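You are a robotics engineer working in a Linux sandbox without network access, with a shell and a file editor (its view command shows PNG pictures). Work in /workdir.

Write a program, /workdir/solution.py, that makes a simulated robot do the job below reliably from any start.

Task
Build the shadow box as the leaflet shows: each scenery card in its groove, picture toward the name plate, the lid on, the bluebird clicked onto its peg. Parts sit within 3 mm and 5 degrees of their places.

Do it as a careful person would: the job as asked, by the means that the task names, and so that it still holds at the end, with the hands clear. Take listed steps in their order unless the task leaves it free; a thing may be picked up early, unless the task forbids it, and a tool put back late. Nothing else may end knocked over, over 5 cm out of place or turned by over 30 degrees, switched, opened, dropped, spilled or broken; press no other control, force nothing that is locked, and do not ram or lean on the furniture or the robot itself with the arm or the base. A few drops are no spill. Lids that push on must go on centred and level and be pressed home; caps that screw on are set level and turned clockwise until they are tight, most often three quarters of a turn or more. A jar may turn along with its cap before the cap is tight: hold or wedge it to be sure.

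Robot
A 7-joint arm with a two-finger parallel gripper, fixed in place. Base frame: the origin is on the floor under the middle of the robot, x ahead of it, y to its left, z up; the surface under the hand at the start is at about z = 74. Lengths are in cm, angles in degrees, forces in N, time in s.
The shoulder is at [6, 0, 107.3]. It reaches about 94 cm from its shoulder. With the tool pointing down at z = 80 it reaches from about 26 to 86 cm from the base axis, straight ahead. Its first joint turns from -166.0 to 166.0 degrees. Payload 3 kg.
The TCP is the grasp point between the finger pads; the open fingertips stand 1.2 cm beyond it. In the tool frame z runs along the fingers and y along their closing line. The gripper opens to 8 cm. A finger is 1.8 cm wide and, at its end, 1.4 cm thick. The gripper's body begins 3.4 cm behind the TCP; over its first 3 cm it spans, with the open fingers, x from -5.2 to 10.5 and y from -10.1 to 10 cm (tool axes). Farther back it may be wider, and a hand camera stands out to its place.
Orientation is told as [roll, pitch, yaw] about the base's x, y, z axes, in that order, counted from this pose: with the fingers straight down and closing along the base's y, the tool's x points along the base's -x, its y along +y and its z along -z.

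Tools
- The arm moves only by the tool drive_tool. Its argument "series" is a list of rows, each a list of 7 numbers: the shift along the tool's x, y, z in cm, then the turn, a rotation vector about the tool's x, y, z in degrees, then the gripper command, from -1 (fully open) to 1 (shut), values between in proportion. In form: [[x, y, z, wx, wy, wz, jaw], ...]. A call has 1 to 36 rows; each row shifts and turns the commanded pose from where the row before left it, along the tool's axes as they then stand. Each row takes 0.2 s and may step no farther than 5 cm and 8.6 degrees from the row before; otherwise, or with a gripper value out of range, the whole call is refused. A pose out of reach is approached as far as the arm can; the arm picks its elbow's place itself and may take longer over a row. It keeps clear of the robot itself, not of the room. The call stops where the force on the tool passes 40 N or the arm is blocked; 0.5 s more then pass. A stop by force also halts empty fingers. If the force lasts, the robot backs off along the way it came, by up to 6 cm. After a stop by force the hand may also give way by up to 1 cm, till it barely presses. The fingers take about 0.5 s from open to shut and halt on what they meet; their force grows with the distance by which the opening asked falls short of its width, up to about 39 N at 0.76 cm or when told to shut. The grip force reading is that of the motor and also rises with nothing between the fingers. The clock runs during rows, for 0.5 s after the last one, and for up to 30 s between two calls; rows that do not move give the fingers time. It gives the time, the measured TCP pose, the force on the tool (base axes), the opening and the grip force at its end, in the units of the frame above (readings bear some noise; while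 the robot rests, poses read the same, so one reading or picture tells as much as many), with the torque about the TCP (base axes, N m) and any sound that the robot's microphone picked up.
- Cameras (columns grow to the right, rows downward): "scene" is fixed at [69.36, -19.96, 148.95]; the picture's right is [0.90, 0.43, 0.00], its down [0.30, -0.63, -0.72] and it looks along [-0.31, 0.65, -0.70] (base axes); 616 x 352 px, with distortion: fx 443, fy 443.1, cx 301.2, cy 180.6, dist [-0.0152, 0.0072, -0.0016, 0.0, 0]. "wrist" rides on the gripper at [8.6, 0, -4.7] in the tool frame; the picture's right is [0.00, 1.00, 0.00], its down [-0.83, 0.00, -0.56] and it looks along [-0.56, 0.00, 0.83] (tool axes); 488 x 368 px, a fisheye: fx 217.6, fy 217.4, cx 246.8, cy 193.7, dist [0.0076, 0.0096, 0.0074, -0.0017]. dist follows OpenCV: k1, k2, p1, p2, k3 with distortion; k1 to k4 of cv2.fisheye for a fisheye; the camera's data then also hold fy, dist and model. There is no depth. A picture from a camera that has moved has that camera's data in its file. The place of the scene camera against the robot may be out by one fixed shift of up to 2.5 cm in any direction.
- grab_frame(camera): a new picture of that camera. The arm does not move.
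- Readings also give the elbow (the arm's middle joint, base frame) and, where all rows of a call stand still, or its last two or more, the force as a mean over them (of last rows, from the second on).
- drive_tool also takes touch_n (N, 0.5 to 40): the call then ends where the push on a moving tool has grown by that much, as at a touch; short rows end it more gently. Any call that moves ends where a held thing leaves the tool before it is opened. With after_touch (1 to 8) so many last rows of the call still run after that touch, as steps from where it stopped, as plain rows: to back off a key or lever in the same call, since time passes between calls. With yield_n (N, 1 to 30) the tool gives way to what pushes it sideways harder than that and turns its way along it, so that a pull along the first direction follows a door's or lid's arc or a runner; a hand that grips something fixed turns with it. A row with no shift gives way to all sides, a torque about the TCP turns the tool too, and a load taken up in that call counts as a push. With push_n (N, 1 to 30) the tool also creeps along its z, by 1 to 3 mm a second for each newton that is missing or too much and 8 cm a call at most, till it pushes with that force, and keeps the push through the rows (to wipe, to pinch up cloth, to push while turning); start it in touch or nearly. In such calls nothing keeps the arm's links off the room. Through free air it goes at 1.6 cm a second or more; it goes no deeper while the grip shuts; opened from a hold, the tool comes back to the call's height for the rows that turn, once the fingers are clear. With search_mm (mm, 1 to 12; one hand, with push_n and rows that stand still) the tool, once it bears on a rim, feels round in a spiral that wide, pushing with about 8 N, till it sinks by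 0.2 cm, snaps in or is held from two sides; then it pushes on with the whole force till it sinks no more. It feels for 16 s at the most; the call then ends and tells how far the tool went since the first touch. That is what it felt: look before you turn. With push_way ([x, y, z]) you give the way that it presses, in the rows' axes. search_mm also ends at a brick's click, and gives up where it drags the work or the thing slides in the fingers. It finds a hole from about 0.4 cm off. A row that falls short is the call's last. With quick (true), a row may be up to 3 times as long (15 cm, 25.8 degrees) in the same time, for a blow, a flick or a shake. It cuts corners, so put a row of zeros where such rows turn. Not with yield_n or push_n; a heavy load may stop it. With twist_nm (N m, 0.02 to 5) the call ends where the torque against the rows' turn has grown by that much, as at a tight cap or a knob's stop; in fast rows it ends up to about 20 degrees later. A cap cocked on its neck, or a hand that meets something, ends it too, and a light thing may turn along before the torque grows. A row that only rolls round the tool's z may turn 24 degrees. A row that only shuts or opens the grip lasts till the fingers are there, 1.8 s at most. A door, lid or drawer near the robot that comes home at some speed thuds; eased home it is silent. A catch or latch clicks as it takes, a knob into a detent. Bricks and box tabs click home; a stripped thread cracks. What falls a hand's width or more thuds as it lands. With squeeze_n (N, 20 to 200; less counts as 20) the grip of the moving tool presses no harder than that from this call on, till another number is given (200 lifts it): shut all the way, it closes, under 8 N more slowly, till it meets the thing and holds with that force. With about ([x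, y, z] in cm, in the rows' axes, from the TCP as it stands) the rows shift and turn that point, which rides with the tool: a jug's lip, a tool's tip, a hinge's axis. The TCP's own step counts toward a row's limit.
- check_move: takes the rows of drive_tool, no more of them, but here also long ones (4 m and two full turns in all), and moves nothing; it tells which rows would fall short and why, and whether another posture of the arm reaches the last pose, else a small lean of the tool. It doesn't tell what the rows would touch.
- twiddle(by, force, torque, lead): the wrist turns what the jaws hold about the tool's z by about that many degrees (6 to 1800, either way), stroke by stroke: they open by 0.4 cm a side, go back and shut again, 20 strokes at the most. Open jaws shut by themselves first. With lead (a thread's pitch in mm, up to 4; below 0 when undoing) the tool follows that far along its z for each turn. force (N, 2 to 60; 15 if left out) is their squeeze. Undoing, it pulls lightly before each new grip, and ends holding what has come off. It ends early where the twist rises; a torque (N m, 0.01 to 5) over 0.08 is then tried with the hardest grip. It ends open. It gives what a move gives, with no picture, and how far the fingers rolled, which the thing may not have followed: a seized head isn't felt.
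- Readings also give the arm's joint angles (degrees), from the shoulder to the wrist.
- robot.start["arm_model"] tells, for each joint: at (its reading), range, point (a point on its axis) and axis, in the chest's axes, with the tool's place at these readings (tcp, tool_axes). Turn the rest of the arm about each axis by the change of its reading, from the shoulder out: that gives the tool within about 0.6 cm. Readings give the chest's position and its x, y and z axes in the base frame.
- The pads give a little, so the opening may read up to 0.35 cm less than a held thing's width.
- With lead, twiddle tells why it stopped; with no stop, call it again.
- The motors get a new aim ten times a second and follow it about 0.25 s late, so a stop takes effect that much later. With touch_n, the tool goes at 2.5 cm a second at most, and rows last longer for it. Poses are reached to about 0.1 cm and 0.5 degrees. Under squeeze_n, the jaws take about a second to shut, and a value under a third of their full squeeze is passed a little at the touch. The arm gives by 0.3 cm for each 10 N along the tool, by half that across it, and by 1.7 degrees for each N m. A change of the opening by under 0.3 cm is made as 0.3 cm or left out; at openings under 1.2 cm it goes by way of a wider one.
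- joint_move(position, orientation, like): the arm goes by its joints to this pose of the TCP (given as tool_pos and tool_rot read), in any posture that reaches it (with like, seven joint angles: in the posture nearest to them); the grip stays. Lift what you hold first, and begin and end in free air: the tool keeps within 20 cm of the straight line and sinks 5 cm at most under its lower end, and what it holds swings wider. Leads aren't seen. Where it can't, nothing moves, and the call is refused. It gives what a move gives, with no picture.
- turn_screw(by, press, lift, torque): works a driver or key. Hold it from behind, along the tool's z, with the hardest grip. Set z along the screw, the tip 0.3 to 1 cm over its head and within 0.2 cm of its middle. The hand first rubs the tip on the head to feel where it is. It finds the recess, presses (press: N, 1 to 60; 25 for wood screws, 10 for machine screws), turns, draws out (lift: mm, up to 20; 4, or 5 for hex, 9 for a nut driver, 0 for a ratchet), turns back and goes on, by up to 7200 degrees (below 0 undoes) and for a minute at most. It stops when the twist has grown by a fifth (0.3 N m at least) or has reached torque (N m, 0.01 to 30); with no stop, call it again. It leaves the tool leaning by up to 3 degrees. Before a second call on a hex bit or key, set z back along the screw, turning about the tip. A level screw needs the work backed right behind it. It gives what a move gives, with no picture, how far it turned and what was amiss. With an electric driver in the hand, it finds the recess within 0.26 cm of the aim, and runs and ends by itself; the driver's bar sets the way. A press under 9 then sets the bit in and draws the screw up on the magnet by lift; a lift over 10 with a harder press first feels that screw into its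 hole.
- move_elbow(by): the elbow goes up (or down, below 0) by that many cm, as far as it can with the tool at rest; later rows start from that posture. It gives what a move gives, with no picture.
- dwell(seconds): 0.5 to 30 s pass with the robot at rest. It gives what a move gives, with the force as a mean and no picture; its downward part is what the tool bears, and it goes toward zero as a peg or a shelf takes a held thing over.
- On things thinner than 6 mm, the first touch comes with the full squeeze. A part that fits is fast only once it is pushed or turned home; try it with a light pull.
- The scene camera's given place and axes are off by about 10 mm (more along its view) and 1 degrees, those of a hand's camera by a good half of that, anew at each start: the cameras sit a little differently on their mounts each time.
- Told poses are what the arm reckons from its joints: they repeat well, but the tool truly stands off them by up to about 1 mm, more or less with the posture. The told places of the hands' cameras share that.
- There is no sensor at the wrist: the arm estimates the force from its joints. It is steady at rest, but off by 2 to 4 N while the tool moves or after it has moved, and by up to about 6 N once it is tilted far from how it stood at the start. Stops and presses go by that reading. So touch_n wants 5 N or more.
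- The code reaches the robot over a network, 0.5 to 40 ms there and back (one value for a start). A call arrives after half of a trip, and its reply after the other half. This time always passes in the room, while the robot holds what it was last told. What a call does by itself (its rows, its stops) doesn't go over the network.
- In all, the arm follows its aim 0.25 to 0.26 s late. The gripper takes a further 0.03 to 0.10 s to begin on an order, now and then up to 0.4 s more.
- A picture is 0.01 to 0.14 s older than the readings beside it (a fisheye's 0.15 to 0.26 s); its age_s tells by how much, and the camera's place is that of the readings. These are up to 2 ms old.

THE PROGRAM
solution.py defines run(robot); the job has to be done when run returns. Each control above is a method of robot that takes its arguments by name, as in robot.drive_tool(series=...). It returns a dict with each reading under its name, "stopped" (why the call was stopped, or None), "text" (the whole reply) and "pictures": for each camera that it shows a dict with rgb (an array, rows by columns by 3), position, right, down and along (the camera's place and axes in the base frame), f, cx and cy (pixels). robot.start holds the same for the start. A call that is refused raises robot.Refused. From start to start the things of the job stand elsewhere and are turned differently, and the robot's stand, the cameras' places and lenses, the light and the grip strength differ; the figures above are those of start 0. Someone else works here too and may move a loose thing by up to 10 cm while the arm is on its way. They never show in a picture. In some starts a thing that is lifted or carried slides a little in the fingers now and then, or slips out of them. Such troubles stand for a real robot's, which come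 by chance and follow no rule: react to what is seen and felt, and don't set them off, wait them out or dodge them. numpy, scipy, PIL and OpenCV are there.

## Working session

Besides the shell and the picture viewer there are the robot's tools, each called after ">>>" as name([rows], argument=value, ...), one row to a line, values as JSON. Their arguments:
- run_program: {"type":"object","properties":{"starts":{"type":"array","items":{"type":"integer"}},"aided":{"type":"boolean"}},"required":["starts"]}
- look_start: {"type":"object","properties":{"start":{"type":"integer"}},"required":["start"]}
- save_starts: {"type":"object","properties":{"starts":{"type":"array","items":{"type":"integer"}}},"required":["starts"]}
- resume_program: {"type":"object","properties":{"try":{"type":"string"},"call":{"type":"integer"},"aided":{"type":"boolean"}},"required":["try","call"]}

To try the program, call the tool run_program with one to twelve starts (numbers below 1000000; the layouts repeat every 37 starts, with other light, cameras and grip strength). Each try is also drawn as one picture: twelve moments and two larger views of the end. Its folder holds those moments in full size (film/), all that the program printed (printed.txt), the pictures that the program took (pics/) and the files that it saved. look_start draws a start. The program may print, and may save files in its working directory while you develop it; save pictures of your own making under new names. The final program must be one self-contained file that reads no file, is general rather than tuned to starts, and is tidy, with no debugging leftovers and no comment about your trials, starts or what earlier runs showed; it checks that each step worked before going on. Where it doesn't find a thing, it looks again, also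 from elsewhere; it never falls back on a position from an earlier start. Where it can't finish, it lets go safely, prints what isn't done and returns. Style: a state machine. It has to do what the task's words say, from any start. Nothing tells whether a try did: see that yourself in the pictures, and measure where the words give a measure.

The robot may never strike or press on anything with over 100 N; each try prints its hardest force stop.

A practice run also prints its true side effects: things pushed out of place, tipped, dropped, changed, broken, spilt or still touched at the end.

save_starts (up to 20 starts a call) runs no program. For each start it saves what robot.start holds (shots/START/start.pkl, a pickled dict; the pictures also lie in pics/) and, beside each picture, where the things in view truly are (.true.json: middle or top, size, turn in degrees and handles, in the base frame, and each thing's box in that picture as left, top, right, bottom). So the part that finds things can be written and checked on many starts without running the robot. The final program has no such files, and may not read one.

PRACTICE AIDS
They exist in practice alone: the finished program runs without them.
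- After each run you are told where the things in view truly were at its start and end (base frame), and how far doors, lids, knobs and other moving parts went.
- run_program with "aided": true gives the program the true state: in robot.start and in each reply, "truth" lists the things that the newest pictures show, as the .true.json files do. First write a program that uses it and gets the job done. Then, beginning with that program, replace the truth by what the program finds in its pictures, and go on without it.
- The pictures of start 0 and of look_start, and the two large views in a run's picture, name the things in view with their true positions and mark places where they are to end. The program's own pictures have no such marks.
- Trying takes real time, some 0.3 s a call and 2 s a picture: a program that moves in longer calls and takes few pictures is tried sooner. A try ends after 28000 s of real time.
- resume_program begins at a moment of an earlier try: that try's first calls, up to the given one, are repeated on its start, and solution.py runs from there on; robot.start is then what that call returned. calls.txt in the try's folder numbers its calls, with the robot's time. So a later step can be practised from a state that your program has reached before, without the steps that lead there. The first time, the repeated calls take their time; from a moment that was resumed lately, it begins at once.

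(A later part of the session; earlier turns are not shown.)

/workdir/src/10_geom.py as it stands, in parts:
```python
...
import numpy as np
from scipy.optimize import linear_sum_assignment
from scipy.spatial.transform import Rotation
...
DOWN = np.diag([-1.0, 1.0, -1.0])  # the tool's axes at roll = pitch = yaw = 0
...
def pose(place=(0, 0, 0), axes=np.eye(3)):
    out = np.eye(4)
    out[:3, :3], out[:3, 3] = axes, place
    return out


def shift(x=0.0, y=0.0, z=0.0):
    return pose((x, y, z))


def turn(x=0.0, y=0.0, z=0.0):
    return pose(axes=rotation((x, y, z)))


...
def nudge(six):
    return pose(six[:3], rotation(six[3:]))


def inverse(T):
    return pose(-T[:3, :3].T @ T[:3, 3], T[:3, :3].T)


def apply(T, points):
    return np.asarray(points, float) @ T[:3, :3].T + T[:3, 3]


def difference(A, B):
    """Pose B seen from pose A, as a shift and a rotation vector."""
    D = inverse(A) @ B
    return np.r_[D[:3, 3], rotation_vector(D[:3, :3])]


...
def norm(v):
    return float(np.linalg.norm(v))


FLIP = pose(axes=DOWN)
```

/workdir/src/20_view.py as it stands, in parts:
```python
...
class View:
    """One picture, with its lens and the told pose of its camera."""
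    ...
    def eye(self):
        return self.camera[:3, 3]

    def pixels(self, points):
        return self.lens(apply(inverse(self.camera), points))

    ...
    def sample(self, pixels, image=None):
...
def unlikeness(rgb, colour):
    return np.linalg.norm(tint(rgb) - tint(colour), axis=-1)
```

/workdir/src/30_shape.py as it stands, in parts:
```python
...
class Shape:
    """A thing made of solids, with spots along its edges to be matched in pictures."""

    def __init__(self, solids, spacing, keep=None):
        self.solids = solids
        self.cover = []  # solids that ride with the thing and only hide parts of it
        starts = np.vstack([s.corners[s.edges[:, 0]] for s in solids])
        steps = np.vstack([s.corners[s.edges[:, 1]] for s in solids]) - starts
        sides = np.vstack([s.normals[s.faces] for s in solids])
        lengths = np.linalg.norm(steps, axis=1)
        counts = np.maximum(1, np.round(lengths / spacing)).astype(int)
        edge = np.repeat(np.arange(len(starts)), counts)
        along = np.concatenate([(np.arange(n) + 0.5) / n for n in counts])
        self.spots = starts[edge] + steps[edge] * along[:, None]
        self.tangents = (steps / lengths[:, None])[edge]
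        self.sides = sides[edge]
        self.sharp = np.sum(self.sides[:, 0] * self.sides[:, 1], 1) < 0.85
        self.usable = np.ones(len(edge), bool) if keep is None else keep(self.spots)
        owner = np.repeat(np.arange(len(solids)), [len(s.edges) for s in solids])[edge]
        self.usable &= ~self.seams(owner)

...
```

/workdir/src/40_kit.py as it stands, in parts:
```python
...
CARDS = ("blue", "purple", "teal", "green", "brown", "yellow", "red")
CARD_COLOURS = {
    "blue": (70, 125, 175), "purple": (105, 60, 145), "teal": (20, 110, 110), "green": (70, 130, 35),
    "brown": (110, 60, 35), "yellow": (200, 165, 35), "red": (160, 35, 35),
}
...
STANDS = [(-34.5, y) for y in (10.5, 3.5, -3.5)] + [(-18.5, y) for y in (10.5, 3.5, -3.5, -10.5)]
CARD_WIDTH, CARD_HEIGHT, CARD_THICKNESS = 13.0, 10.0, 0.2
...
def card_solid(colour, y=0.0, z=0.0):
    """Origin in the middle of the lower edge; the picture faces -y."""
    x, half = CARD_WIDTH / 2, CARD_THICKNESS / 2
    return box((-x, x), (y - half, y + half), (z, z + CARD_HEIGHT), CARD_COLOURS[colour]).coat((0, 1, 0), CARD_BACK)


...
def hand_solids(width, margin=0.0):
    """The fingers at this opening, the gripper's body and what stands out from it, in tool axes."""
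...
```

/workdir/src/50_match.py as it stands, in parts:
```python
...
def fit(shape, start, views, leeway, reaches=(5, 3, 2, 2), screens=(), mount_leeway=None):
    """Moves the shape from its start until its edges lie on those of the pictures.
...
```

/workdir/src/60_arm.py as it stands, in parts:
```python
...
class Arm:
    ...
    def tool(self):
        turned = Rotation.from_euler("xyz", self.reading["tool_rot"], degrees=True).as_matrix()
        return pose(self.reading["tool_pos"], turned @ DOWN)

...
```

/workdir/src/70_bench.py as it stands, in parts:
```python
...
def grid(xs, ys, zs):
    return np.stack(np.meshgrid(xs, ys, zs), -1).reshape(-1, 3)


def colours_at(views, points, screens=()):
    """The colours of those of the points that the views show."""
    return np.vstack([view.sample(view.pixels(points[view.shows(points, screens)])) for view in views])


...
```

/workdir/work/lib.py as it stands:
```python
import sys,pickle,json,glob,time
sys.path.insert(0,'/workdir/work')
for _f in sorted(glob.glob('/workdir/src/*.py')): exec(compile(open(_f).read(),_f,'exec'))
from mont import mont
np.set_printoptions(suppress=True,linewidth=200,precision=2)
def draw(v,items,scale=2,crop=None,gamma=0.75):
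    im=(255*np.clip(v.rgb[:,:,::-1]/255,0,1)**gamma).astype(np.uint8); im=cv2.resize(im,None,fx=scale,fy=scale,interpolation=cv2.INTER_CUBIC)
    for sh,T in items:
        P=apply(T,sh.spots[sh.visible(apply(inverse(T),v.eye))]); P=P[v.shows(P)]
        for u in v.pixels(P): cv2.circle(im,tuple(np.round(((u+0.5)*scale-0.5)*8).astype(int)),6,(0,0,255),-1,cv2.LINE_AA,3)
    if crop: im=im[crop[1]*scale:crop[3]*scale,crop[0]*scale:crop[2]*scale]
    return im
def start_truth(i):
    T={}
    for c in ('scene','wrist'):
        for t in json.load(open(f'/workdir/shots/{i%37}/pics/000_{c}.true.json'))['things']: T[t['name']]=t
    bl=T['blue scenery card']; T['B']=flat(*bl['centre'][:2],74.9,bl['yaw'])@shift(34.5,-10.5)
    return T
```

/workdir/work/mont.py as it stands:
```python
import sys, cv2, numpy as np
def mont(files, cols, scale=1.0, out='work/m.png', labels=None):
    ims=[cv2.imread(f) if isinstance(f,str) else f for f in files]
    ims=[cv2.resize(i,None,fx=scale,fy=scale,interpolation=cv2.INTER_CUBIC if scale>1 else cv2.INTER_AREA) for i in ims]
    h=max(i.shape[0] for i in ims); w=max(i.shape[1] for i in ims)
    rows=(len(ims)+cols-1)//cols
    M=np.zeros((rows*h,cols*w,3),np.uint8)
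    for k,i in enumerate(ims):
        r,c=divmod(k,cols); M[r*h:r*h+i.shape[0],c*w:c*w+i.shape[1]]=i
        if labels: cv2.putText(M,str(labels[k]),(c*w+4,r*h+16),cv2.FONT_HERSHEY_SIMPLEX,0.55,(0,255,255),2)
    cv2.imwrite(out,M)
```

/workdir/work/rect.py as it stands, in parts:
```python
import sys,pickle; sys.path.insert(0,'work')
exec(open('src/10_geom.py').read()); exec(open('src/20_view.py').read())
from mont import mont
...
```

```bash
cd /workdir; cut -c1-230 runs/008_start35/printed.txt | head -120; cat >> work/lib.py <<'E'
class Run:
    def __init__(s,name):
        d=sorted(glob.glob(f'/workdir/runs/{name}*'))[0]; s.dir=d; s.L=pickle.load(open(d+'/log.pkl','rb')); s.V=s.L['views']; s.F=s.L['fits']; s.C=s.L['calls']
    def pic(s,i):
        p=dict(list(s.C[s.V[i]['call']][2]['pictures'].values())[0]); p['rgb']=cv2.imdecode(p['rgb'],1); return p
    def view(s,i,last=False):
        m=s.V[i]; e=s.V[-1] if last else m; v=View(s.pic(i),e['gains']); v.mount=e['mount']; v.screens=[(hand_solids(m['width'],0.3),m['tool'])] if v.fisheye else []; v.index=i; v.tool=m['tool']; return v
    def truth(s,i):
        T={}
        for c in [(0,0,s.L['start'])]+s.C[:s.V[i]['call']+1]:
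            for t in c[2].get('truth') or []: T[t['name']]=t
        return T
    def sheet(s,idx,cols=4,scale=0.8,out='/workdir/work/a.png',crop=None):
        mont([draw(s.view(i,True),[],1,crop) for i in idx],cols,scale,out,[f"{i} {s.V[i]['where'].split('<')[0]}" for i in idx])
E
cd work; python3 -c "
from lib import *
r=Run('008'); r.sheet([0,1,2,11,12,13,14,15,16,29,30,31])"
```

```text
#1 4s overview<survey 12r  p[55.62, 15.3, 105.86] r[-0.1, 0.1, 17.2] F[0.0, -1.1, -1.0] w8.01 q7 1.0  
#3 7s overview<survey 13r  p[38.34, 31.87, 105.84] r[0.0, 0.1, 44.6] F[-0.5, -1.4, -2.3] w8.01 q7 0.8  
#5 10s overview<survey 13r  p[21.77, 49.15, 105.82] r[0.0, -0.1, 72.1] F[-4.1, 0.1, -0.9] w8.01 q7 -0.7  
  fit BOARD v[0, 1, 2] find_board<survey at [41.53 31.83 74.89] yaw 135.03 lean 0.00 moved [-0.14  0.09 -0.01  0.   -0.    0.03] score 0.22 n 1543
  fit BOARD v[0, 1, 2] find_board<survey at [41.86 31.39 74.88] yaw -44.84 lean 0.00 moved [ 0.69 -0.17 -0.02 -0.   -0.    0.16] score 0.33 n 1621
  fit FRAME v[0, 1, 2] fit_frame<search_frame<survey at [42.93 32.5  74.14] yaw -43.65 lean 0.66 moved [-0.    0.01  0.    0.19 -0.01  0.02] score 0.51 n 4385
  fit FRAME v[0, 1, 2] fit_frame<search_frame<survey at [25.19 49.92 75.25] yaw 43.45 lean 1.38 moved [-0.03 -0.04 -0.03 -0.88  0.16  0.28] score 0.22 n 3022
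  fit FRAME v[0, 1, 2] fit_frame<search_frame<survey at [27.11 48.09 75.08] yaw 46.13 lean 1.21 moved [-0.07  0.07  0.02  0.39  0.44  0.09] score 0.24 n 3241
  fit FRAME v[0, 1, 2] fit_frame<search_frame<survey at [42.93 32.5  74.14] yaw -43.65 lean 0.68 moved [-0.01 -0.01  0.01  0.17  0.    0.08] score 0.51 n 4385
#7 17s calibrate<survey 15r  p[43.18, 32.81, 98.95] r[0.2, -0.2, 41.3] F[-1.8, -2.9, -1.6] w8.01 q7 0.1  
  fit FRAME v[3] fit_frame<calibrate<survey at [42.92 32.53 74.13] yaw -44.63 lean 0.33 moved [ 0.01 -0.01 -0.01 -0.05 -0.03 -0.01] score 0.83 n 1716
  fit FRAME v[3] calibrate<survey at [42.92 32.53 74.13] yaw -44.63 lean 0.33 moved [-0.  0.  0. -0. -0. -0.] score 0.83 n 1716
#9 20s calibrate<survey 13r  p[47.24, 27.93, 97.79] r[14.1, 13.9, -1.6] F[-2.1, -1.4, -0.9] w8.01 q7 16.7  
  fit FRAME v[4] fit_frame<calibrate<survey at [42.53 32.56 74.06] yaw -44.62 lean 0.31 moved [-0.01 -0.   -0.01 -0.    0.01  0.  ] score 0.81 n 1737
  fit FRAME v[3, 4] calibrate<survey at [42.75 32.96 74.2 ] yaw -44.36 lean 0.24 moved [-0.42  0.19  0.07 -0.04  0.09  0.27] score 0.82 n 3451
#11 24s calibrate<survey 12r  p[39.0, 37.55, 98.02] r[-14.3, -14.0, -1.6] F[-1.7, -2.4, -0.3] w8.01 q7 73.0  
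  fit FRAME v[5] fit_frame<calibrate<survey at [43.11 32.6  74.28] yaw -44.54 lean 0.55 moved [ 0.01 -0.   -0.01 -0.03 -0.03 -0.01] score 0.93 n 1336
  fit FRAME v[3, 4, 5] calibrate<survey at [42.62 32.66 74.91] yaw -44.98 lean 0.19 moved [ 0.12 -0.31  0.71 -0.17  0.16 -0.62] score 0.84 n 4748
#13 28s calibrate<survey 18r  p[38.12, 28.98, 98.72] r[-14.4, -13.9, 88.7] F[-0.1, -2.6, -1.7] w8.01 q7 -26.7  
  fit FRAME v[6] fit_frame<calibrate<survey at [42.57 32.64 74.86] yaw -45.11 lean 0.13 moved [-0.    0.    0.    0.03  0.02 -0.  ] score 0.83 n 1642
  fit FRAME v[3, 4, 5, 6] calibrate<survey at [42.61 32.63 74.89] yaw -45.12 lean 0.15 moved [ 0.02 -0.02 -0.01  0.03  0.04 -0.14] score 0.84 n 6426
#15 34s calibrate<survey 23r  p[38.18, 37.16, 98.56] r[14.4, 14.2, 178.5] F[-0.6, -0.5, -0.9] w8.01 q7 -106.4  
  fit FRAME v[7] fit_frame<calibrate<survey at [42.78 32.67 74.94] yaw -45.13 lean 0.36 moved [ 0.    0.01 -0.    0.06 -0.03 -0.  ] score 0.86 n 1759
  fit FRAME v[3, 4, 5, 6, 7] calibrate<survey at [42.67 32.66 74.89] yaw -45.34 lean 0.12 moved [ 0.02  0.07  0.    0.19 -0.07 -0.23] score 0.83 n 8206
#17 37s calibrate<survey 12r  p[46.4, 28.09, 98.6] r[-14.5, -14.1, 178.5] F[-1.3, -1.0, -0.2] w8.01 q7 -162.2  
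  fit FRAME v[8] fit_frame<calibrate<survey at [42.61 32.63 74.86] yaw -45.44 lean 0.31 moved [-0.01 -0.   -0.    0.    0.02 -0.  ] score 0.93 n 1329
  fit FRAME v[3, 4, 5, 6, 7, 8] calibrate<survey at [42.66 32.65 74.89] yaw -45.14 lean 0.09 moved [-0.   -0.02 -0.01 -0.09  0.03  0.21] score 0.85 n 9523
  fit BOARD v[0, 1, 2] survey at [41.63 31.54 74.84] yaw -45.16 lean 0.06 moved [-0.27 -0.05 -0.04 -0.01  0.06 -0.31] score 0.80 n 1622
#19 39s grip<pick_card 4r {'squeeze_n': 200} p[46.4, 28.1, 98.6] r[-14.5, -14.1, 178.5] F[-1.3, -0.9, -0.2] w8.01 q7 -162.2  
#20 45s pick_card 25r  p[20.57, 59.23, 92.64] r[0.1, 0.0, 134.8] F[-0.4, -0.4, -0.8] w8.01 q7 -65.4  
#22 46s pick_card 4r  p[22.95, 61.69, 92.53] r[0.1, 0.0, 134.8] F[-1.7, 0.0, -0.9] w8.01 q7 -68.2  
  fit blue v[9, 10] pick_card at [24.72 63.47 74.89] yaw -45.22 lean 0.17 moved [-0.07  0.02  0.05  0.17 -0.01 -0.07] score 0.88 n 426
#24 48s pick_card 5r  p[24.77, 63.47, 87.1] r[0.0, -0.1, 134.8] F[-1.2, -1.9, -1.8] w2.42 q7 -70.5  
#25 49s feel<pick_card 6r {'touch_n': 6.0} p[24.74, 63.47, 84.54] r[0.0, 0.0, 134.8] F[-1.5, -1.5, -1.7] w2.42 q7 -70.8  
#26 51s grip<pick_card 4r {'squeeze_n': 200} p[24.64, 63.46, 84.55] r[0.0, 0.0, 134.8] F[-1.0, -1.9, -2.1] w0.17 q7 -70.7  
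#28 52s pick_card 5r  p[24.64, 63.47, 86.6] r[0.0, 0.0, 134.8] F[-0.6, -1.2, -1.1] w0.17 q7 -70.9  
#29 54s pick_card 6r  p[24.69, 63.55, 98.74] r[0.0, 0.0, 134.8] F[-1.6, 1.2, -2.1] w0.17 q7 -68.2  
#31 57s slot_card 13r  p[47.61, 37.66, 98.69] r[0.1, 0.0, 134.8] F[-1.6, -0.7, -0.8] w0.17 q7 -97.7  
  fit FRAME v[13] fit_frame<slot_card at [42.65 32.66 74.91] yaw -45.23 lean 0.10 moved [ 0.  0.  0. -0. -0. -0.] score 0.88 n 1218
#33 59s slot_card 4r  p[47.69, 37.71, 97.28] r[-0.3, 0.3, 134.8] F[-2.8, -2.0, -0.1] w0.17 q7 -98.2  
  fit FRAME v[14] fit_frame<slot_card at [42.64 32.64 74.93] yaw -45.19 lean 0.03 moved [ 0.    0.   -0.   -0.02 -0.02 -0.01] score 0.86 n 1186
#35 60s slot_card 3r  p[47.68, 37.72, 96.72] r[0.1, -0.1, 134.8] F[-2.0, -2.1, 0.6] w0.17 q7 -98.9  
#37 62s feel<slot_card 8r {'touch_n': 6.0} p[47.69, 37.71, 94.74] r[0.0, 0.0, 134.8] F[-1.4, -0.8, 0.2] w0.17 q7 -100.0  
#38 66s feel<slot_card 18r {'touch_n': 6.0} p[47.64, 37.76, 86.3] r[0.1, -0.1, 134.8] F[0.2, -2.1, 0.1] w0.17 q7 -105.9  
#39 68s grip<slot_card 4r {'squeeze_n': 200} p[47.64, 37.76, 86.29] r[0.1, -0.1, 134.8] F[0.0, -2.2, 0.3] w1.26 q7 -105.9  
#40 70s slot_card 7r  p[47.62, 37.76, 95.31] r[0.1, -0.1, 134.8] F[-0.7, 0.5, -0.4] w1.26 q7 -99.2  
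#42 71s grip<pick_card 4r {'squeeze_n': 200} p[47.62, 37.76, 95.31] r[0.1, -0.1, 134.8] F[-0.7, 0.5, -0.4] w7.98 q7 -99.2  
#43 75s pick_card 14r  p[21.85, 37.91, 92.48] r[0.0, -0.1, 134.8] F[-1.7, -0.7, 0.8] w7.98 q7 -63.6  
#45 76s pick_card 5r  p[24.33, 40.41, 92.53] r[0.1, 0.0, 134.8] F[-1.9, -0.6, -1.3] w7.98 q7 -67.6  
  fit purple v[17, 18] pick_card at [26.08 42.23 74.87] yaw -45.20 lean 0.08 moved [-0.04  0.01  0.03  0.07 -0.01 -0.04] score 0.89 n 427
#47 78s pick_card 6r  p[26.13, 42.22, 87.12] r[0.0, -0.1, 134.8] F[-0.5, -0.6, 0.0] w2.42 q7 -74.6  
#48 80s feel<pick_card 6r {'touch_n': 6.0} p[26.06, 42.27, 84.56] r[-0.3, 0.2, 134.9] F[0.3, -2.0, -0.2] w2.42 q7 -77.3  
#49 81s grip<pick_card 4r {'squeeze_n': 200} p[26.04, 42.27, 84.57] r[-0.3, 0.2, 134.9] F[-0.1, -2.3, 0.1] w0.14 q7 -77.4  
#51 83s pick_card 5r  p[26.06, 42.27, 86.62] r[-0.3, 0.2, 134.9] F[-0.7, -2.3, -1.5] w0.14 q7 -75.0  
#52 84s pick_card 6r  p[26.08, 42.3, 98.74] r[-0.3, 0.3, 134.9] F[0.1, 0.2, -2.5] w0.14 q7 -66.9  
#54 87s slot_card 10r  p[46.04, 36.13, 98.8] r[-0.1, 0.1, 135.0] F[-0.2, -0.2, -1.6] w0.14 q7 -95.3  
  fit FRAME v[21] fit_frame<slot_card at [42.62 32.64 74.91] yaw -45.22 lean 0.02 moved [ 0.   -0.   -0.01 -0.01 -0.01 -0.01] score 0.84 n 1241
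#56 88s slot_card 4r  p[45.97, 35.98, 97.29] r[-0.1, 0.1, 135.0] F[-1.4, -1.9, -0.8] w0.14 q7 -96.8  
  fit FRAME v[22] fit_frame<slot_card at [42.64 32.62 74.9 ] yaw -45.25 lean 0.03 moved [ 0.   -0.   -0.01 -0.01 -0.02 -0.01] score 0.83 n 1144
#58 90s slot_card 3r  p[46.0, 36.07, 96.63] r[-0.5, 0.5, 134.5] F[-0.2, -2.6, -0.2] w0.14 q7 -96.3  
#60 92s feel<slot_card 8r {'touch_n': 6.0} p[46.0, 36.11, 94.8] r[-0.3, 0.0, 134.9] F[-0.4, -3.2, 1.7] w0.14 q7 -98.7  
#61 96s feel<slot_card 18r {'touch_n': 6.0} p[45.96, 36.04, 86.18] r[-0.3, 0.1, 135.0] F[0.3, -0.6, -2.2] w0.14 q7 -105.5  
#62 97s grip<slot_card 4r {'squeeze_n': 200} p[45.96, 36.04, 86.18] r[-0.3, 0.1, 135.0] F[0.2, -0.6, -2.3] w1.23 q7 -105.5  
#63 99s slot_card 7r  p[45.91, 36.01, 95.2] r[-0.4, 0.1, 135.0] F[0.3, -0.8, -0.2] w1.23 q7 -98.0  
#65 101s grip<pick_card 4r {'squeeze_n': 200} p[45.92, 36.01, 95.2] r[-0.4, 0.1, 135.0] F[0.3, -0.8, -0.1] w7.98 q7 -98.0  
#66 105s pick_card 17r  p[10.51, 49.28, 92.54] r[-0.1, -0.1, 134.9] F[0.2, -0.9, -0.5] w7.98 q7 -50.8  
#68 106s pick_card 5r  p[13.08, 51.81, 92.54] r[0.2, 0.3, 134.9] F[-1.5, -1.1, -0.8] w7.98 q7 -53.8  
  fit teal v[25, 26] pick_card at [14.78 53.53 74.82] yaw 133.81 lean 0.71 moved [ 0.02  0.04 -0.02 -0.71 -0.01 -1.03] score 0.50 n 504
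#70 108s pick_card 6r  p[14.8, 53.48, 86.98] r[0.0, 0.0, 133.9] F[-1.5, -0.8, 0.2] w2.45 q7 -56.0  
#71 110s feel<pick_card 5r {'touch_n': 6.0} p[14.75, 53.55, 84.5] r[0.0, 0.0, 133.9] F[-0.3, 0.4, 0.8] w2.45 q7 -56.3  
#72 111s grip<pick_card 4r {'squeeze_n': 200} p[14.75, 53.55, 84.51] r[0.0, 0.0, 133.9] F[-0.2, -0.1, 0.4] w0.14 q7 -56.3  
#74 113s pick_card 5r  p[14.74, 53.5, 86.54] r[0.0, 0.0, 133.6] F[-2.2, -2.1, -1.5] w0.14 q7 -55.5  
#75 114s pick_card 6r  p[14.73, 53.5, 98.77] r[0.0, 0.0, 133.6] F[-0.1, -0.6, 0.0] w0.14 q7 -53.3  
#77 122s slot_card 36r  p[44.37, 34.35, 98.66] r[0.3, 0.0, -44.8] F[-1.0, -2.8, -1.4] w0.14 q7 86.4  
#78 123s slot_card 1r  p[44.37, 34.35, 98.66] r[0.3, 0.1, -45.3] F[-0.7, -2.4, -1.5] w0.14 q7 86.9  
  fit FRAME v[29] fit_frame<slot_card at [42.62 32.58 74.92] yaw -45.29 lean 0.01 moved [ 0.    0.   -0.   -0.   -0.01  0.02] score 0.86 n 1119
#80 124s slot_card 4r  p[44.4, 34.3, 97.32] r[-0.5, 0.0, -45.3] F[-0.8, -2.6, 0.2] w0.14 q7 86.4  
  fit FRAME v[30] fit_frame<slot_card at [42.61 32.61 74.91] yaw -45.25 lean 0.01 moved [ 0.   -0.   -0.01 -0.01 -0.01  0.  ] score 0.88 n 1137
#82 126s slot_card 3r  p[44.31, 34.28, 96.66] r[0.3, 0.1, -44.8] F[-0.1, -1.0, -1.0] w0.14 q7 85.8  
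#84 127s feel<slot_card 8r {'touch_n': 6.0} p[44.31, 34.33, 96.03] r[0.2, 0.0, -45.2] F[-2.1, 0.9, -0.2] w0.14 q7 86.2 stopped in row 6: the force on the tool changed by as much as was asked; the commanded pose now lies on the row
Traceback (most recent call last):
  File "solution.py", line 1016, in run
    _run(rec)
    ~~~~^^^^^
  File "solution.py", line 961, in run
    Job(robot).run()
    ~~~~~~~~~~~~~~^^
  File "solution.py", line 957, in run
    state = state()
  File "solution.py", line 946, in slot_card
    raise Setback("the card does not go in")
<run_path>.Setback: the card does not go in
cpu 8 s, calls 84, views 32
```

View /workdir/work/a.png

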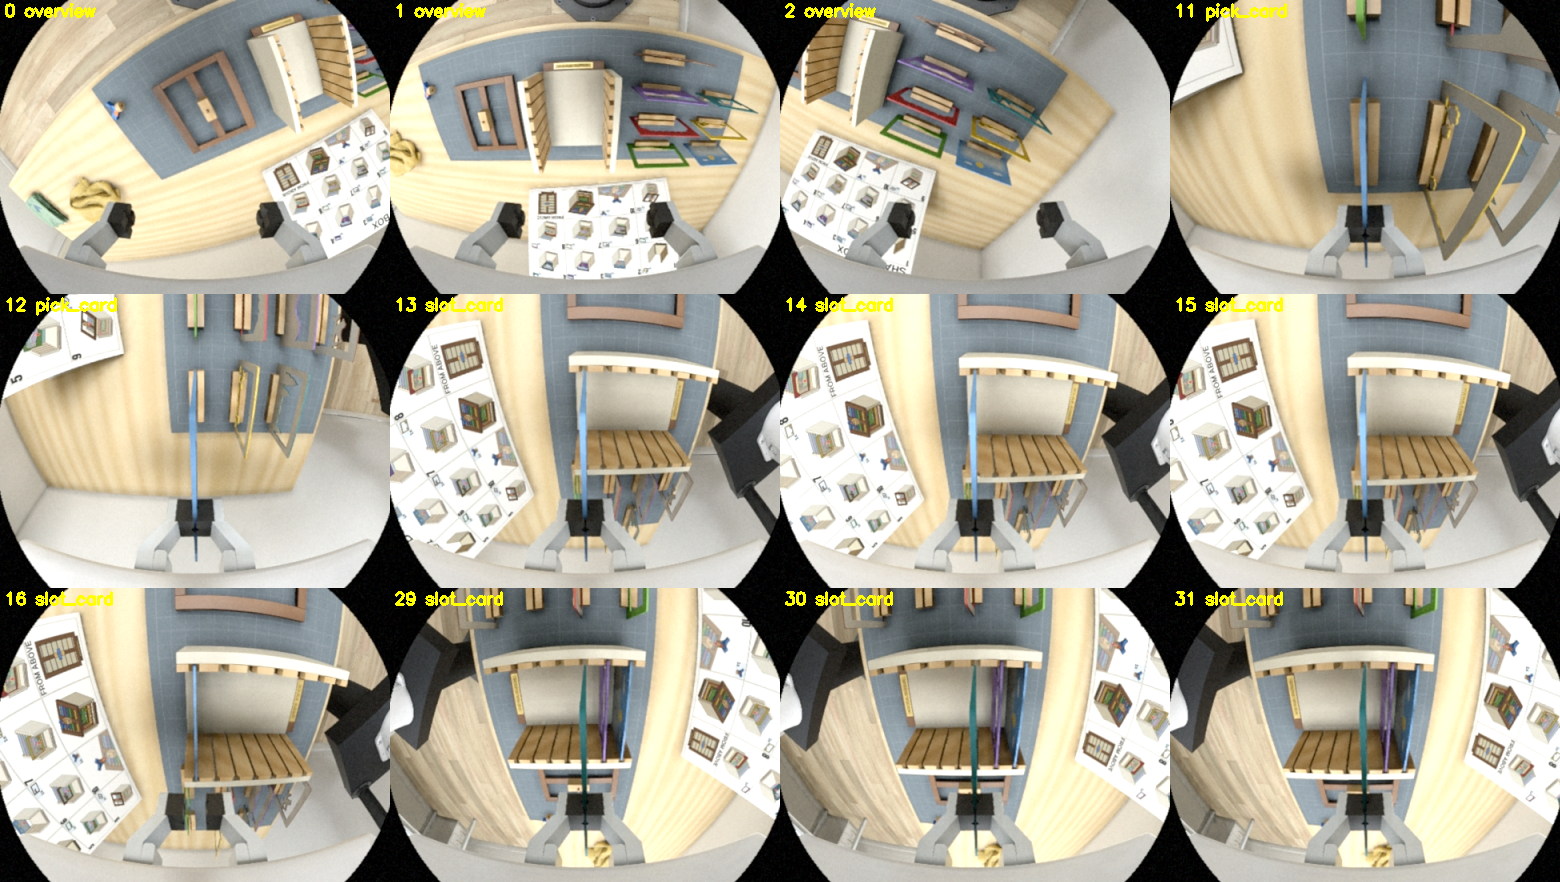

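```bash
cd /workdir/work; cat >> lib.py <<'E'
def tool_of(r): return pose(r['tool_pos'],Rotation.from_euler('xyz',r['tool_rot'],degrees=True).as_matrix()@DOWN)
def cmd_errors(r,first=0,last=999):
    aim=tool_of(r.L['start'])
    for n,(name,k,out,w) in enumerate(r.C):
        if name!='drive_tool': continue
        a0=aim
        for row in k['series']: aim=aim@nudge(np.array(row[:6]))
        T=tool_of(out)
        if out['stopped']: aim=T
        if first<=n<=last: print(n+1,w[:22].ljust(22),'move',difference(a0,aim).round(2),'err',difference(aim,T).round(2),np.array(out['joint angles']))
E
python3 -c "
from lib import *
r=Run('008'); cmd_errors(r,18)
views=[r.view(i,True) for i in (0,1,2)]; B=r.V[-1]['board']
stands=[B@shift(x,y) for x,y in STANDS]; screens=[([card_solid('blue')],p) for p in stands]
for p in stands:
  for y in (-.12,.12):
    for v in views:
      c=colours_at([v],apply(p,grid(np.arange(-5.5,5.6,.5),y,(8.9,9.2,9.5))),screens)
      e=apply(inverse(p),v.eye)-(0,0,9.2)
      if len(c): print(p[:2,3],y,v.index,len(c),np.median(c,0),round(np.degrees(np.arcsin(e[1]/norm(e)))))
"
```

```text
19 grip<pick_card         move [0. 0. 0. 0. 0. 0.] err [-0.08  0.08 -0.   -0.04  0.04 -0.13] [  81.7   -0.8  -52.5  132.4   23.4   54.9 -162.2]
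20 pick_card              move [-24.43 -26.32  19.6   -8.36  18.79  41.41] err [ 0.01  0.1  -0.06 -0.06  0.06 -0.08] [ 95.4  21.8 -20.3 113.1  10.3  46.8 -65.4]
22 pick_card              move [-0.02 -3.41  0.09  0.1   0.   -0.04] err [-0.04  0.09 -0.04 -0.16  0.06 -0.03] [ 94.2  26.9 -21.6 105.8  12.7  49.7 -68.2]
24 pick_card              move [-0.02 -2.52  5.43  0.1  -0.    0.02] err [-0.    0.07 -0.04 -0.16 -0.04 -0.05] [ 90.4  35.3 -18.8 100.9  15.   46.3 -70.5]
25 feel<pick_card         move [-0.03  0.03  2.51  0.    0.1   0.02] err [ 0.01  0.07  0.01 -0.16 -0.04 -0.08] [ 89.5  37.8 -17.6 100.8  15.6  43.8 -70.8]
26 grip<pick_card         move [0. 0. 0. 0. 0. 0.] err [-0.05  0.14  0.   -0.16 -0.04 -0.08] [ 89.6  37.7 -17.6 100.9  15.6  43.8 -70.7]
28 pick_card              move [-0.  0. -2.  0.  0.  0.] err [-0.06  0.13 -0.05 -0.16 -0.04 -0.08] [ 91.1  35.9 -19.5 101.   15.9  45.9 -70.9]
29 pick_card              move [  0.    0.  -12.1   0.    0.    0. ] err [-0.07  0.01 -0.09 -0.16 -0.04 -0.08] [ 93.3  25.9 -22.8  97.5  11.5  58.8 -68.2]
31 slot_card              move [34.52  1.87  0.   -0.05  0.08 -0.08] err [-0.06  0.07 -0.02 -0.21 -0.12  0.01] [ 76.7   9.6 -35.4 121.6   7.2  50.9 -97.7]
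33 slot_card              move [ 0.01 -0.1   1.42  0.1  -0.    0.01] err [-0.06  0.07 -0.03  0.09  0.18  0.  ] [ 76.2  10.9 -34.9 122.5   7.9  48.5 -98.2]
35 slot_card              move [-0.02  0.02  0.59 -0.3  -0.3  -0.03] err [-0.06  0.05 -0.07 -0.01  0.08  0.03] [ 75.8  11.6 -34.5 122.4   8.9  48.4 -98.9]
37 feel<slot_card         move [ 0.    0.02  1.93  0.1   0.1  -0.03] err [-0.04  0.03 -0.02 -0.01  0.08  0.07] [  74.9   13.7  -33.5  123.2   10.5   45.9 -100. ]
38 feel<slot_card         move [-0.01  0.02  8.5  -0.    0.   -0.03] err [-0.09  0.02 -0.08 -0.11 -0.02  0.1 ] [  71.6   23.7  -29.   124.2   19.3   36.4 -105.9]
39 grip<slot_card         move [0. 0. 0. 0. 0. 0.] err [-0.09  0.02 -0.07 -0.11 -0.02  0.1 ] [  71.6   23.7  -29.   124.2   19.3   36.4 -105.9]
40 slot_card              move [-0.02  0.02 -9.    0.    0.    0.  ] err [-0.1   0.01 -0.09 -0.11 -0.02  0.1 ] [ 73.7  12.8 -32.3 123.    9.5  46.6 -99.2]
42 grip<pick_card         move [0. 0. 0. 0. 0. 0.] err [-0.1   0.01 -0.09 -0.11 -0.02  0.1 ] [ 73.7  12.8 -32.3 123.    9.5  46.6 -99.2]
43 pick_card              move [-18.3   18.14   2.83   0.1    0.1   -0.04] err [-0.1   0.03 -0.07 -0.11 -0.12  0.14] [ 87.1  -9.2 -20.5 153.4  -5.4  35.4 -63.6]
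45 pick_card              move [-0.04 -3.54 -0.06 -0.    0.1  -0.04] err [-0.08  0.04 -0.05 -0.21 -0.12  0.19] [ 86.9  -3.9 -21.5 147.4  -2.3  36.3 -67.6]
47 pick_card              move [-0.06 -2.54  5.45  0.1  -0.    0.  ] err [-0.04  0.04 -0.09 -0.21 -0.22  0.19] [ 85.4   8.  -20.2 143.8   5.9  28.8 -74.6]
48 feel<pick_card         move [-0.04  0.03  2.55  0.    0.1   0.  ] err [-0.09  0.03 -0.08  0.09 -0.02  0.09] [ 88.1  12.4 -21.9 143.7  10.1  24.9 -77.3]
49 grip<pick_card         move [0. 0. 0. 0. 0. 0.] err [-0.1   0.05 -0.09  0.09 -0.02  0.09] [ 88.1  12.4 -21.8 143.6  10.1  25.  -77.4]
51 pick_card              move [ 0.01 -0.01 -2.    0.    0.    0.  ] err [-0.09  0.04 -0.14  0.09 -0.02  0.09] [ 88.6   9.  -23.  143.9   6.8  27.8 -75. ]
52 pick_card              move [  0.04  -0.06 -12.12   0.     0.     0.  ] err [-0.09  0.02 -0.14  0.09  0.08  0.09] [ 87.1  -7.7 -22.4 140.2  -4.5  46.7 -66.9]
54 slot_card              move [18.48 -9.71  0.06  0.   -0.1  -0.01] err [-0.1  -0.02 -0.15 -0.11 -0.02 -0.  ] [ 73.6   5.  -31.8 126.4   3.3  49.3 -95.3]
56 slot_card              move [0.   0.09 1.49 0.2  0.1  0.12] err [-0.05  0.04 -0.13 -0.31 -0.12 -0.12] [ 79.    6.7 -37.4 127.4   5.4  47.2 -96.8]
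58 slot_card              move [-0.01 -0.06  0.6   0.2   0.1   0.15] err [-0.08  0.03 -0.07 -0.11  0.19  0.22] [ 78.9   7.4 -37.1 127.8   5.6  45.9 -96.3]
60 feel<slot_card         move [ 0.02  0.04  1.84 -0.2  -0.3  -0.35] err [-0.14 -0.02 -0.07 -0.11 -0.01  0.18] [ 77.9   9.6 -36.1 128.4   8.2  43.8 -98.7]
61 feel<slot_card         move [ 0.06  0.09  8.56 -0.    0.2   0.05] err [-0.18  0.03 -0.01 -0.11 -0.12  0.03] [  72.5   20.4  -29.4  129.6   18.    33.4 -105.5]
62 grip<slot_card         move [0. 0. 0. 0. 0. 0.] err [-0.18  0.03 -0.01 -0.11 -0.12  0.03] [  72.5   20.4  -29.4  129.6   18.1   33.4 -105.5]
63 slot_card              move [ 0.02 -0.05 -9.    0.    0.    0.  ] err [-0.18  0.07 -0.03 -0.01 -0.12  0.03] [ 77.    8.8 -35.2 128.5   7.2  44.1 -98. ]
65 grip<pick_card         move [0. 0. 0. 0. 0. 0.] err [-0.17  0.06 -0.03 -0.01 -0.12  0.03] [ 77.    8.8 -35.2 128.5   7.2  44.1 -98. ]
66 pick_card              move [-34.4   15.61   2.49  -0.4   -0.1    0.16] err [-0.2   0.11 -0.1   0.09 -0.22 -0.03] [ 92.4   4.   -7.6 137.8   0.9  38.2 -50.8]
68 pick_card              move [ 0.03 -3.56  0.   -0.1   0.1   0.06] err [-0.21  0.07 -0.1  -0.11  0.08 -0.09] [ 90.5   8.2  -8.2 131.9   1.7  40.3 -53.8]
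70 pick_card              move [-0.04 -2.44  5.51  0.2  -0.3   1.09] err [-0.16  0.1  -0.05 -0.11  0.09 -0.17] [ 88.   17.3  -7.2 129.1   3.9  33.8 -56. ]
71 feel<pick_card         move [-0.04 -0.02  2.46 -0.    0.    0.09] err [-0.2   0.12 -0.03 -0.11  0.09 -0.26] [ 87.4  20.6  -6.4 128.9   4.4  30.7 -56.3]
72 grip<pick_card         move [0. 0. 0. 0. 0. 0.] err [-0.2   0.12 -0.04 -0.11  0.09 -0.26] [ 87.4  20.6  -6.4 128.9   4.4  30.7 -56.3]
74 pick_card              move [-0. -0. -2.  0.  0.  0.] err [-0.17  0.15 -0.07 -0.11  0.09  0.04] [ 87.4  17.9  -6.5 129.    3.7  33.2 -55.5]
75 pick_card              move [ -0.     0.   -12.19   0.     0.     0.  ] err [-0.19  0.14 -0.11 -0.11  0.09  0.04] [ 86.3   4.8  -5.6 125.7   0.6  49.5 -53.3]
77 slot_card              move [ 34.36  -8.22  -0.01   0.     0.   178.76] err [ 0.25 -0.12 -0.02 -0.19 -0.08 -0.32] [ 58.5   0.5 -16.7 131.4   0.3  47.8  86.4]
78 slot_card              move [0. 0. 0. 0. 0. 0.] err [ 0.25 -0.12 -0.02 -0.19  0.02  0.18] [ 58.5   0.5 -16.7 131.4   0.3  47.8  86.9]
80 slot_card              move [-0.07 -0.09  1.35  0.3  -0.1  -0.09] err [ 0.26 -0.04 -0.04  0.31  0.02  0.27] [ 58.3   2.1 -16.6 131.6   0.8  46.9  86.4]
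82 slot_card              move [ 0.02 -0.05  0.63 -0.5  -0.   -0.14] err [ 0.28 -0.07 -0.    0.01  0.12 -0.09] [ 58.3   2.3 -16.5 132.6   1.1  44.9  85.8]
84 feel<slot_card         move [ 0.32 -0.04  0.63  0.11  0.01  0.31] err [0. 0. 0. 0. 0. 0.] [ 58.1   3.  -16.3 132.8   1.2  44.   86.2]
[24.75 63.41] -0.12 1 69 [ 62.21  95.41 124.39] -27
[24.75 63.41] -0.12 2 69 [ 51.21  83.63 111.86] -34
[19.79 58.47] -0.12 1 69 [150.41 120.62  42.79] -19
[19.79 58.47] -0.12 2 69 [122.87  97.54  24.13] -24
[14.82 53.54] -0.12 1 69 [85.8  99.07 86.06] -10
[14.82 53.54] -0.12 2 69 [36.02 65.65 63.05] -11
[36.03 52.07] -0.12 0 33 [71.77 93.69 30.76] -24
[36.03 52.07] -0.12 1 69 [58.73 87.5  21.27] -34
[36.03 52.07] -0.12 2 69 [53.92 82.88 19.34] -36
[31.07 47.13] -0.12 0 10 [139.62  53.34  52.27] -16
[31.07 47.13] -0.12 1 69 [132.51  43.99  43.49] -24
[31.07 47.13] -0.12 2 69 [145.66  69.16  68.82] -25
[26.11 42.19] -0.12 1 69 [69.23 56.71 90.91] -13
[26.11 42.19] -0.12 2 69 [73.59 59.5  93.76] -12
[21.14 37.26] -0.12 1 69 [103.51  78.97  62.93] 0
[21.14 37.26] 0.12 1 69 [105.19 101.81  70.23] 0
[21.14 37.26] 0.12 2 69 [93.27 72.7  52.51] 2
```

```bash
cd /workdir/work; python3 -c "
from lib import *
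r=Run('008'); ims=[]
for i,c in ((12,'blue'),(13,'blue'),(15,'blue'),(20,'purple'),(23,'purple'),(28,'teal'),(29,'teal'),(31,'teal')):
    v=r.view(i); T=v.tool@r.V[i]['load'][0]
    im=draw(v,[],4,None,0.8)
    for P in grid((-6.5,6.5),(-.1,.1),(0,10)):
        u=v.pixels(apply(T,P)); cv2.circle(im,tuple(np.round((u+.5)*4-.5).astype(int)),2,(0,0,255),-1)
    ims.append(im[70*4:350*4,222*4:268*4])
mont(ims,8,1,'a.png')
"
```

```text
(no output)
```

View /workdir/work/a.png

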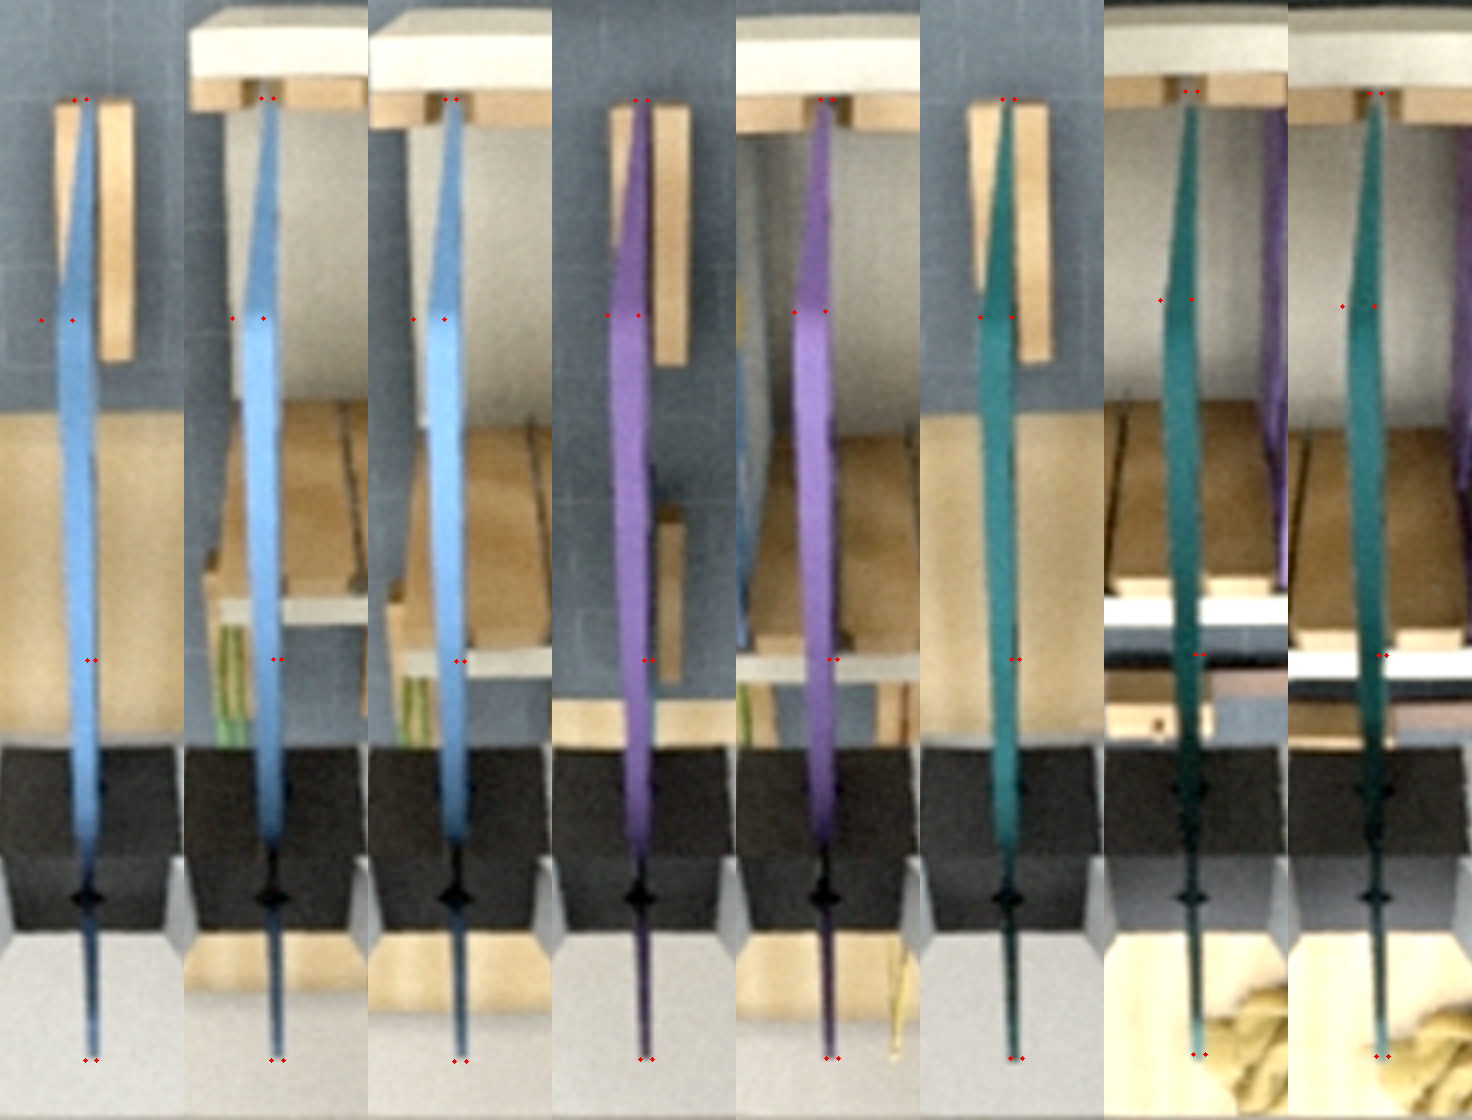

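```bash
cd /workdir; python3 - <<'E'
p='src/30_shape.py'; s=open(p).read()
s=s.replace("def __init__(self, solids, spacing, keep=None):","def __init__(self, solids, spacing, keep=None, fewest=1):")
s=s.replace("counts = np.maximum(1, np.round(lengths / spacing)).astype(int)","counts = np.maximum(fewest, np.round(lengths / spacing)).astype(int)")
open(p,'w').write(s)
p='src/40_kit.py'; s=open(p).read()
s=s.rstrip()+'''
HELD_CARD_SHAPES = {
    c: Shape([card_solid(c)], 0.3, lambda p: (np.abs(p[:, 0]) > 2) & (np.abs(np.abs(p[:, 1]) - 0.07) > 0.029), 40)
    for c in CARDS
}
'''
open(p,'w').write(s)
p='src/50_match.py'; s=open(p).read()
s=s.rstrip()+'''


def strip_end(view, card, colour, corner, inward, sliding):
    """The pixel where the edge of a card seen edge-on ends, sought as if the card had slid; and how clear it is."""
    corners = corner + np.arange(-2, 2.01, 0.02)[:, None] * sliding
    scale = norm(np.diff(view.pixels(apply(card, [corner, corner + 0.1 * inward])), axis=0)) / 0.1
    steps = np.arange(-5.5, 6)
    pixels = view.pixels(apply(card, corners[:, None] + (steps / scale)[:, None] * inward))
    middle, left, right = (view.sample(pixels + (across, 0)) for across in (0, -4, 4))
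    ridge = np.minimum(np.linalg.norm(middle - left, axis=-1), np.linalg.norm(middle - right, axis=-1))
    ridge *= np.clip(1.4 - unlikeness(middle, CARD_COLOURS[colour]), 0.3, 1)
    step = np.linalg.norm(middle[:, 6:8].mean(1) - middle[:, 4:6].mean(1), axis=-1)
    merit = np.minimum(ridge[:, 7:].mean(1) - ridge[:, :5].mean(1), 1.5 * step)
    best = np.argmax(merit + 0.5 * np.minimum(step, merit))
    return view.pixels(apply(card, corners[best])), merit[best]


def fit_held_card(view, card, colour):
    """The pose of a card in the fingers, which the wrist camera sees edge-on."""
    shape = HELD_CARD_SHAPES[colour]
    card = fit(shape, card, [view], (0.01, 0.1, 0.01, 1, 0.01, 1), (4, 3, 2)).pose
    side = np.sign(apply(inverse(card), view.eye)[0])
    x, z = np.array([side, 0, 0]), np.array([0, 0, 1.0])
    corners = np.array([x * CARD_WIDTH / 2, z * CARD_HEIGHT - x * CARD_WIDTH / 2])
    ends = [strip_end(view, card, colour, corners[0], z, x), strip_end(view, card, colour, corners[1], x, z)]

    def slid(amounts):
        return card @ shift(amounts[0], 0, CARD_HEIGHT + amounts[1]) @ turn(y=10 * amounts[2]) @ shift(z=-CARD_HEIGHT)

    def misses(amounts):
        rows = view.pixels(apply(slid(amounts), corners))[:, 1]
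        return np.r_[[(row - end[1]) * (merit > 12) for row, (end, merit) in zip(rows, ends)], amounts]

    start = slid(least_squares(misses, np.zeros(3), diff_step=1e-3).x)
    seen = fit(shape, start, [view], (0.1, 0.1, 0.1, 1, 1, 1), (3, 2, 2))
    return seen._replace(score=seen.score * (ends[0][1] > 12))
'''
open(p,'w').write(s)
p='src/10_geom.py'; s=open(p).read()
s=s.replace("import linear_sum_assignment","import least_squares, linear_sum_assignment")
open(p,'w').write(s)
E
cd work; cat > t5.py <<'E'
from lib import *
r=Run('008')
for i,c in ((12,'blue'),(13,'blue'),(14,'blue'),(15,'blue'),(20,'purple'),(21,'purple'),(22,'purple'),(23,'purple'),(28,'teal'),(29,'teal'),(30,'teal'),(31,'teal')):
    v=r.view(i); v.screens=[]
    if i==12: nominal=inverse(tool_of(r.L['start']))@View(r.L['start']['pictures']['wrist']).told; print(nominal.round(3))
    tool=v.told@inverse(nominal)
    H=r.V[i]['load'][0]; d=difference(np.eye(4),inverse(H)); 
    spin=180 if inverse(H)[0,0]>0 else 0
    H0=inverse(shift(z=9.7)@turn(z=spin)@FLIP)
    out=[]
    for e in ((0,0,0),(0.5,0,0),(0,0.5,0),(0,0,4),(-0.6,-0.4,-3)):
        s=fit_held_card(v,tool@H0@shift(e[0],0,10+e[1])@turn(y=e[2])@shift(z=-10),c)
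        out.append(f"{difference(tool@H0,s.pose)[[0,2,4] if any(e) else slice(6)]} {s.score:.2f}")
    print(i,c,difference(H0,H)[[0,2,4]],*out)
E
python3 t5.py
```

```text
[[ 0.   -0.83 -0.56  8.55]
 [ 1.    0.    0.   -0.03]
 [ 0.   -0.56  0.83 -4.79]
 [ 0.    0.    0.    1.  ]]
12 blue [0.05 0.04 0.  ] [-0.07  0.05 -0.01 -0.02  0.25 -0.16] 0.83 [-0.11 -0.1   1.85] 0.73 [-0.07  0.03 -0.49] 0.80 [-0.13 -0.03  0.2 ] 0.87 [-0.05  0.14 -2.25] 0.84
13 blue [0.05 0.04 0.  ] [-0.12  0.08 -0.04  0.21  0.46 -0.29] 0.91 [-0.14 -0.09  1.28] 0.83 [-0.1   0.01 -0.38] 0.89 [-0.14 -0.09  1.28] 0.84 [-0.05  0.12 -1.89] 0.83
14 blue [0.05 0.04 0.  ] [-0.1   0.08 -0.03  0.21  0.39 -0.29] 0.89 [-0.09 -0.08  1.19] 0.83 [-0.06  0.03 -0.61] 0.85 [-0.1  -0.06  1.25] 0.83 [-0.03  0.13 -1.98] 0.81
15 blue [0.05 0.04 0.  ] [-0.06  0.08 -0.02  0.21  0.24 -0.3 ] 0.89 [-0.12 -0.13  2.21] 0.80 [-0.04  0.04 -0.63] 0.86 [-0.07 -0.02  0.46] 0.81 [ 0.    0.14 -2.16] 0.79
20 purple [0.02 0.   0.2 ] [-0.2   0.09 -0.04  0.27  0.7  -0.32] 0.92 [-0.23 -0.1   1.67] 0.87 [-0.19 -0.01  0.12] 0.92 [-0.23 -0.09  1.28] 0.87 [-0.13  0.12 -1.78] 0.89
21 purple [0.02 0.   0.2 ] [-0.06  0.08  0.02  0.22  0.42 -0.29] 0.85 [-0.08 -0.02  0.99] 0.81 [-0.04  0.08 -0.52] 0.83 [-0.09 -0.05  1.61] 0.80 [-0.    0.17 -1.77] 0.79
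22 purple [0.02 0.   0.2 ] [-0.12  0.05 -0.    0.04  0.48 -0.26] 0.87 [-0.15 -0.07  1.49] 0.79 [-0.1   0.05 -0.33] 0.83 [-0.14 -0.06  1.48] 0.80 [-0.04  0.16 -1.88] 0.79
23 purple [0.02 0.   0.2 ] [-0.13  0.07 -0.02  0.16  0.66 -0.25] 0.86 [ 0.03 -0.03  1.9 ] 0.80 [ 0.1   0.13 -0.7 ] 0.89 [-0.15 -0.06  1.34] 0.80 [ 0.13  0.21 -1.81] 0.82
28 teal [-0.04  0.01  0.  ] [ 0.1  -0.06  0.07 -0.17 -0.29 -0.32] 0.81 [0.11 0.11 0.39] 0.71 [ 0.2   0.06 -0.15] 0.83 [0.12 0.09 0.14] 0.79 [ 0.69 -0.37 -6.32] 0.82
29 teal [-0.04  0.01  0.  ] [ 0.3  -0.08 -0.79 -0.17 -1.15 -0.31] 0.81 [ 0.25 -0.68  0.67] 0.81 [ 0.26 -0.7   0.65] 0.78 [ 0.24 -0.67  1.21] 0.75 [ 0.37 -0.97 -3.93] 0.83
30 teal [-0.04  0.01  0.  ] [ 0.3  -0.08 -0.82 -0.11 -0.47 -0.27] 0.73 [ 0.22 -0.67  2.11] 0.70 [ 0.26 -0.73  1.18] 0.69 [-0.37 -0.37  3.27] 0.66 [ 0.37 -0.98 -3.48] 0.78
31 teal [-0.04  0.01  0.  ] [ 0.26 -0.09 -0.8  -0.21 -0.01 -0.31] 0.83 [ 0.23 -0.73  1.15] 0.73 [ 0.24 -0.75  0.92] 0.84 [ 0.24 -0.75  0.85] 0.76 [ 0.35 -0.99 -3.83] 0.83
```

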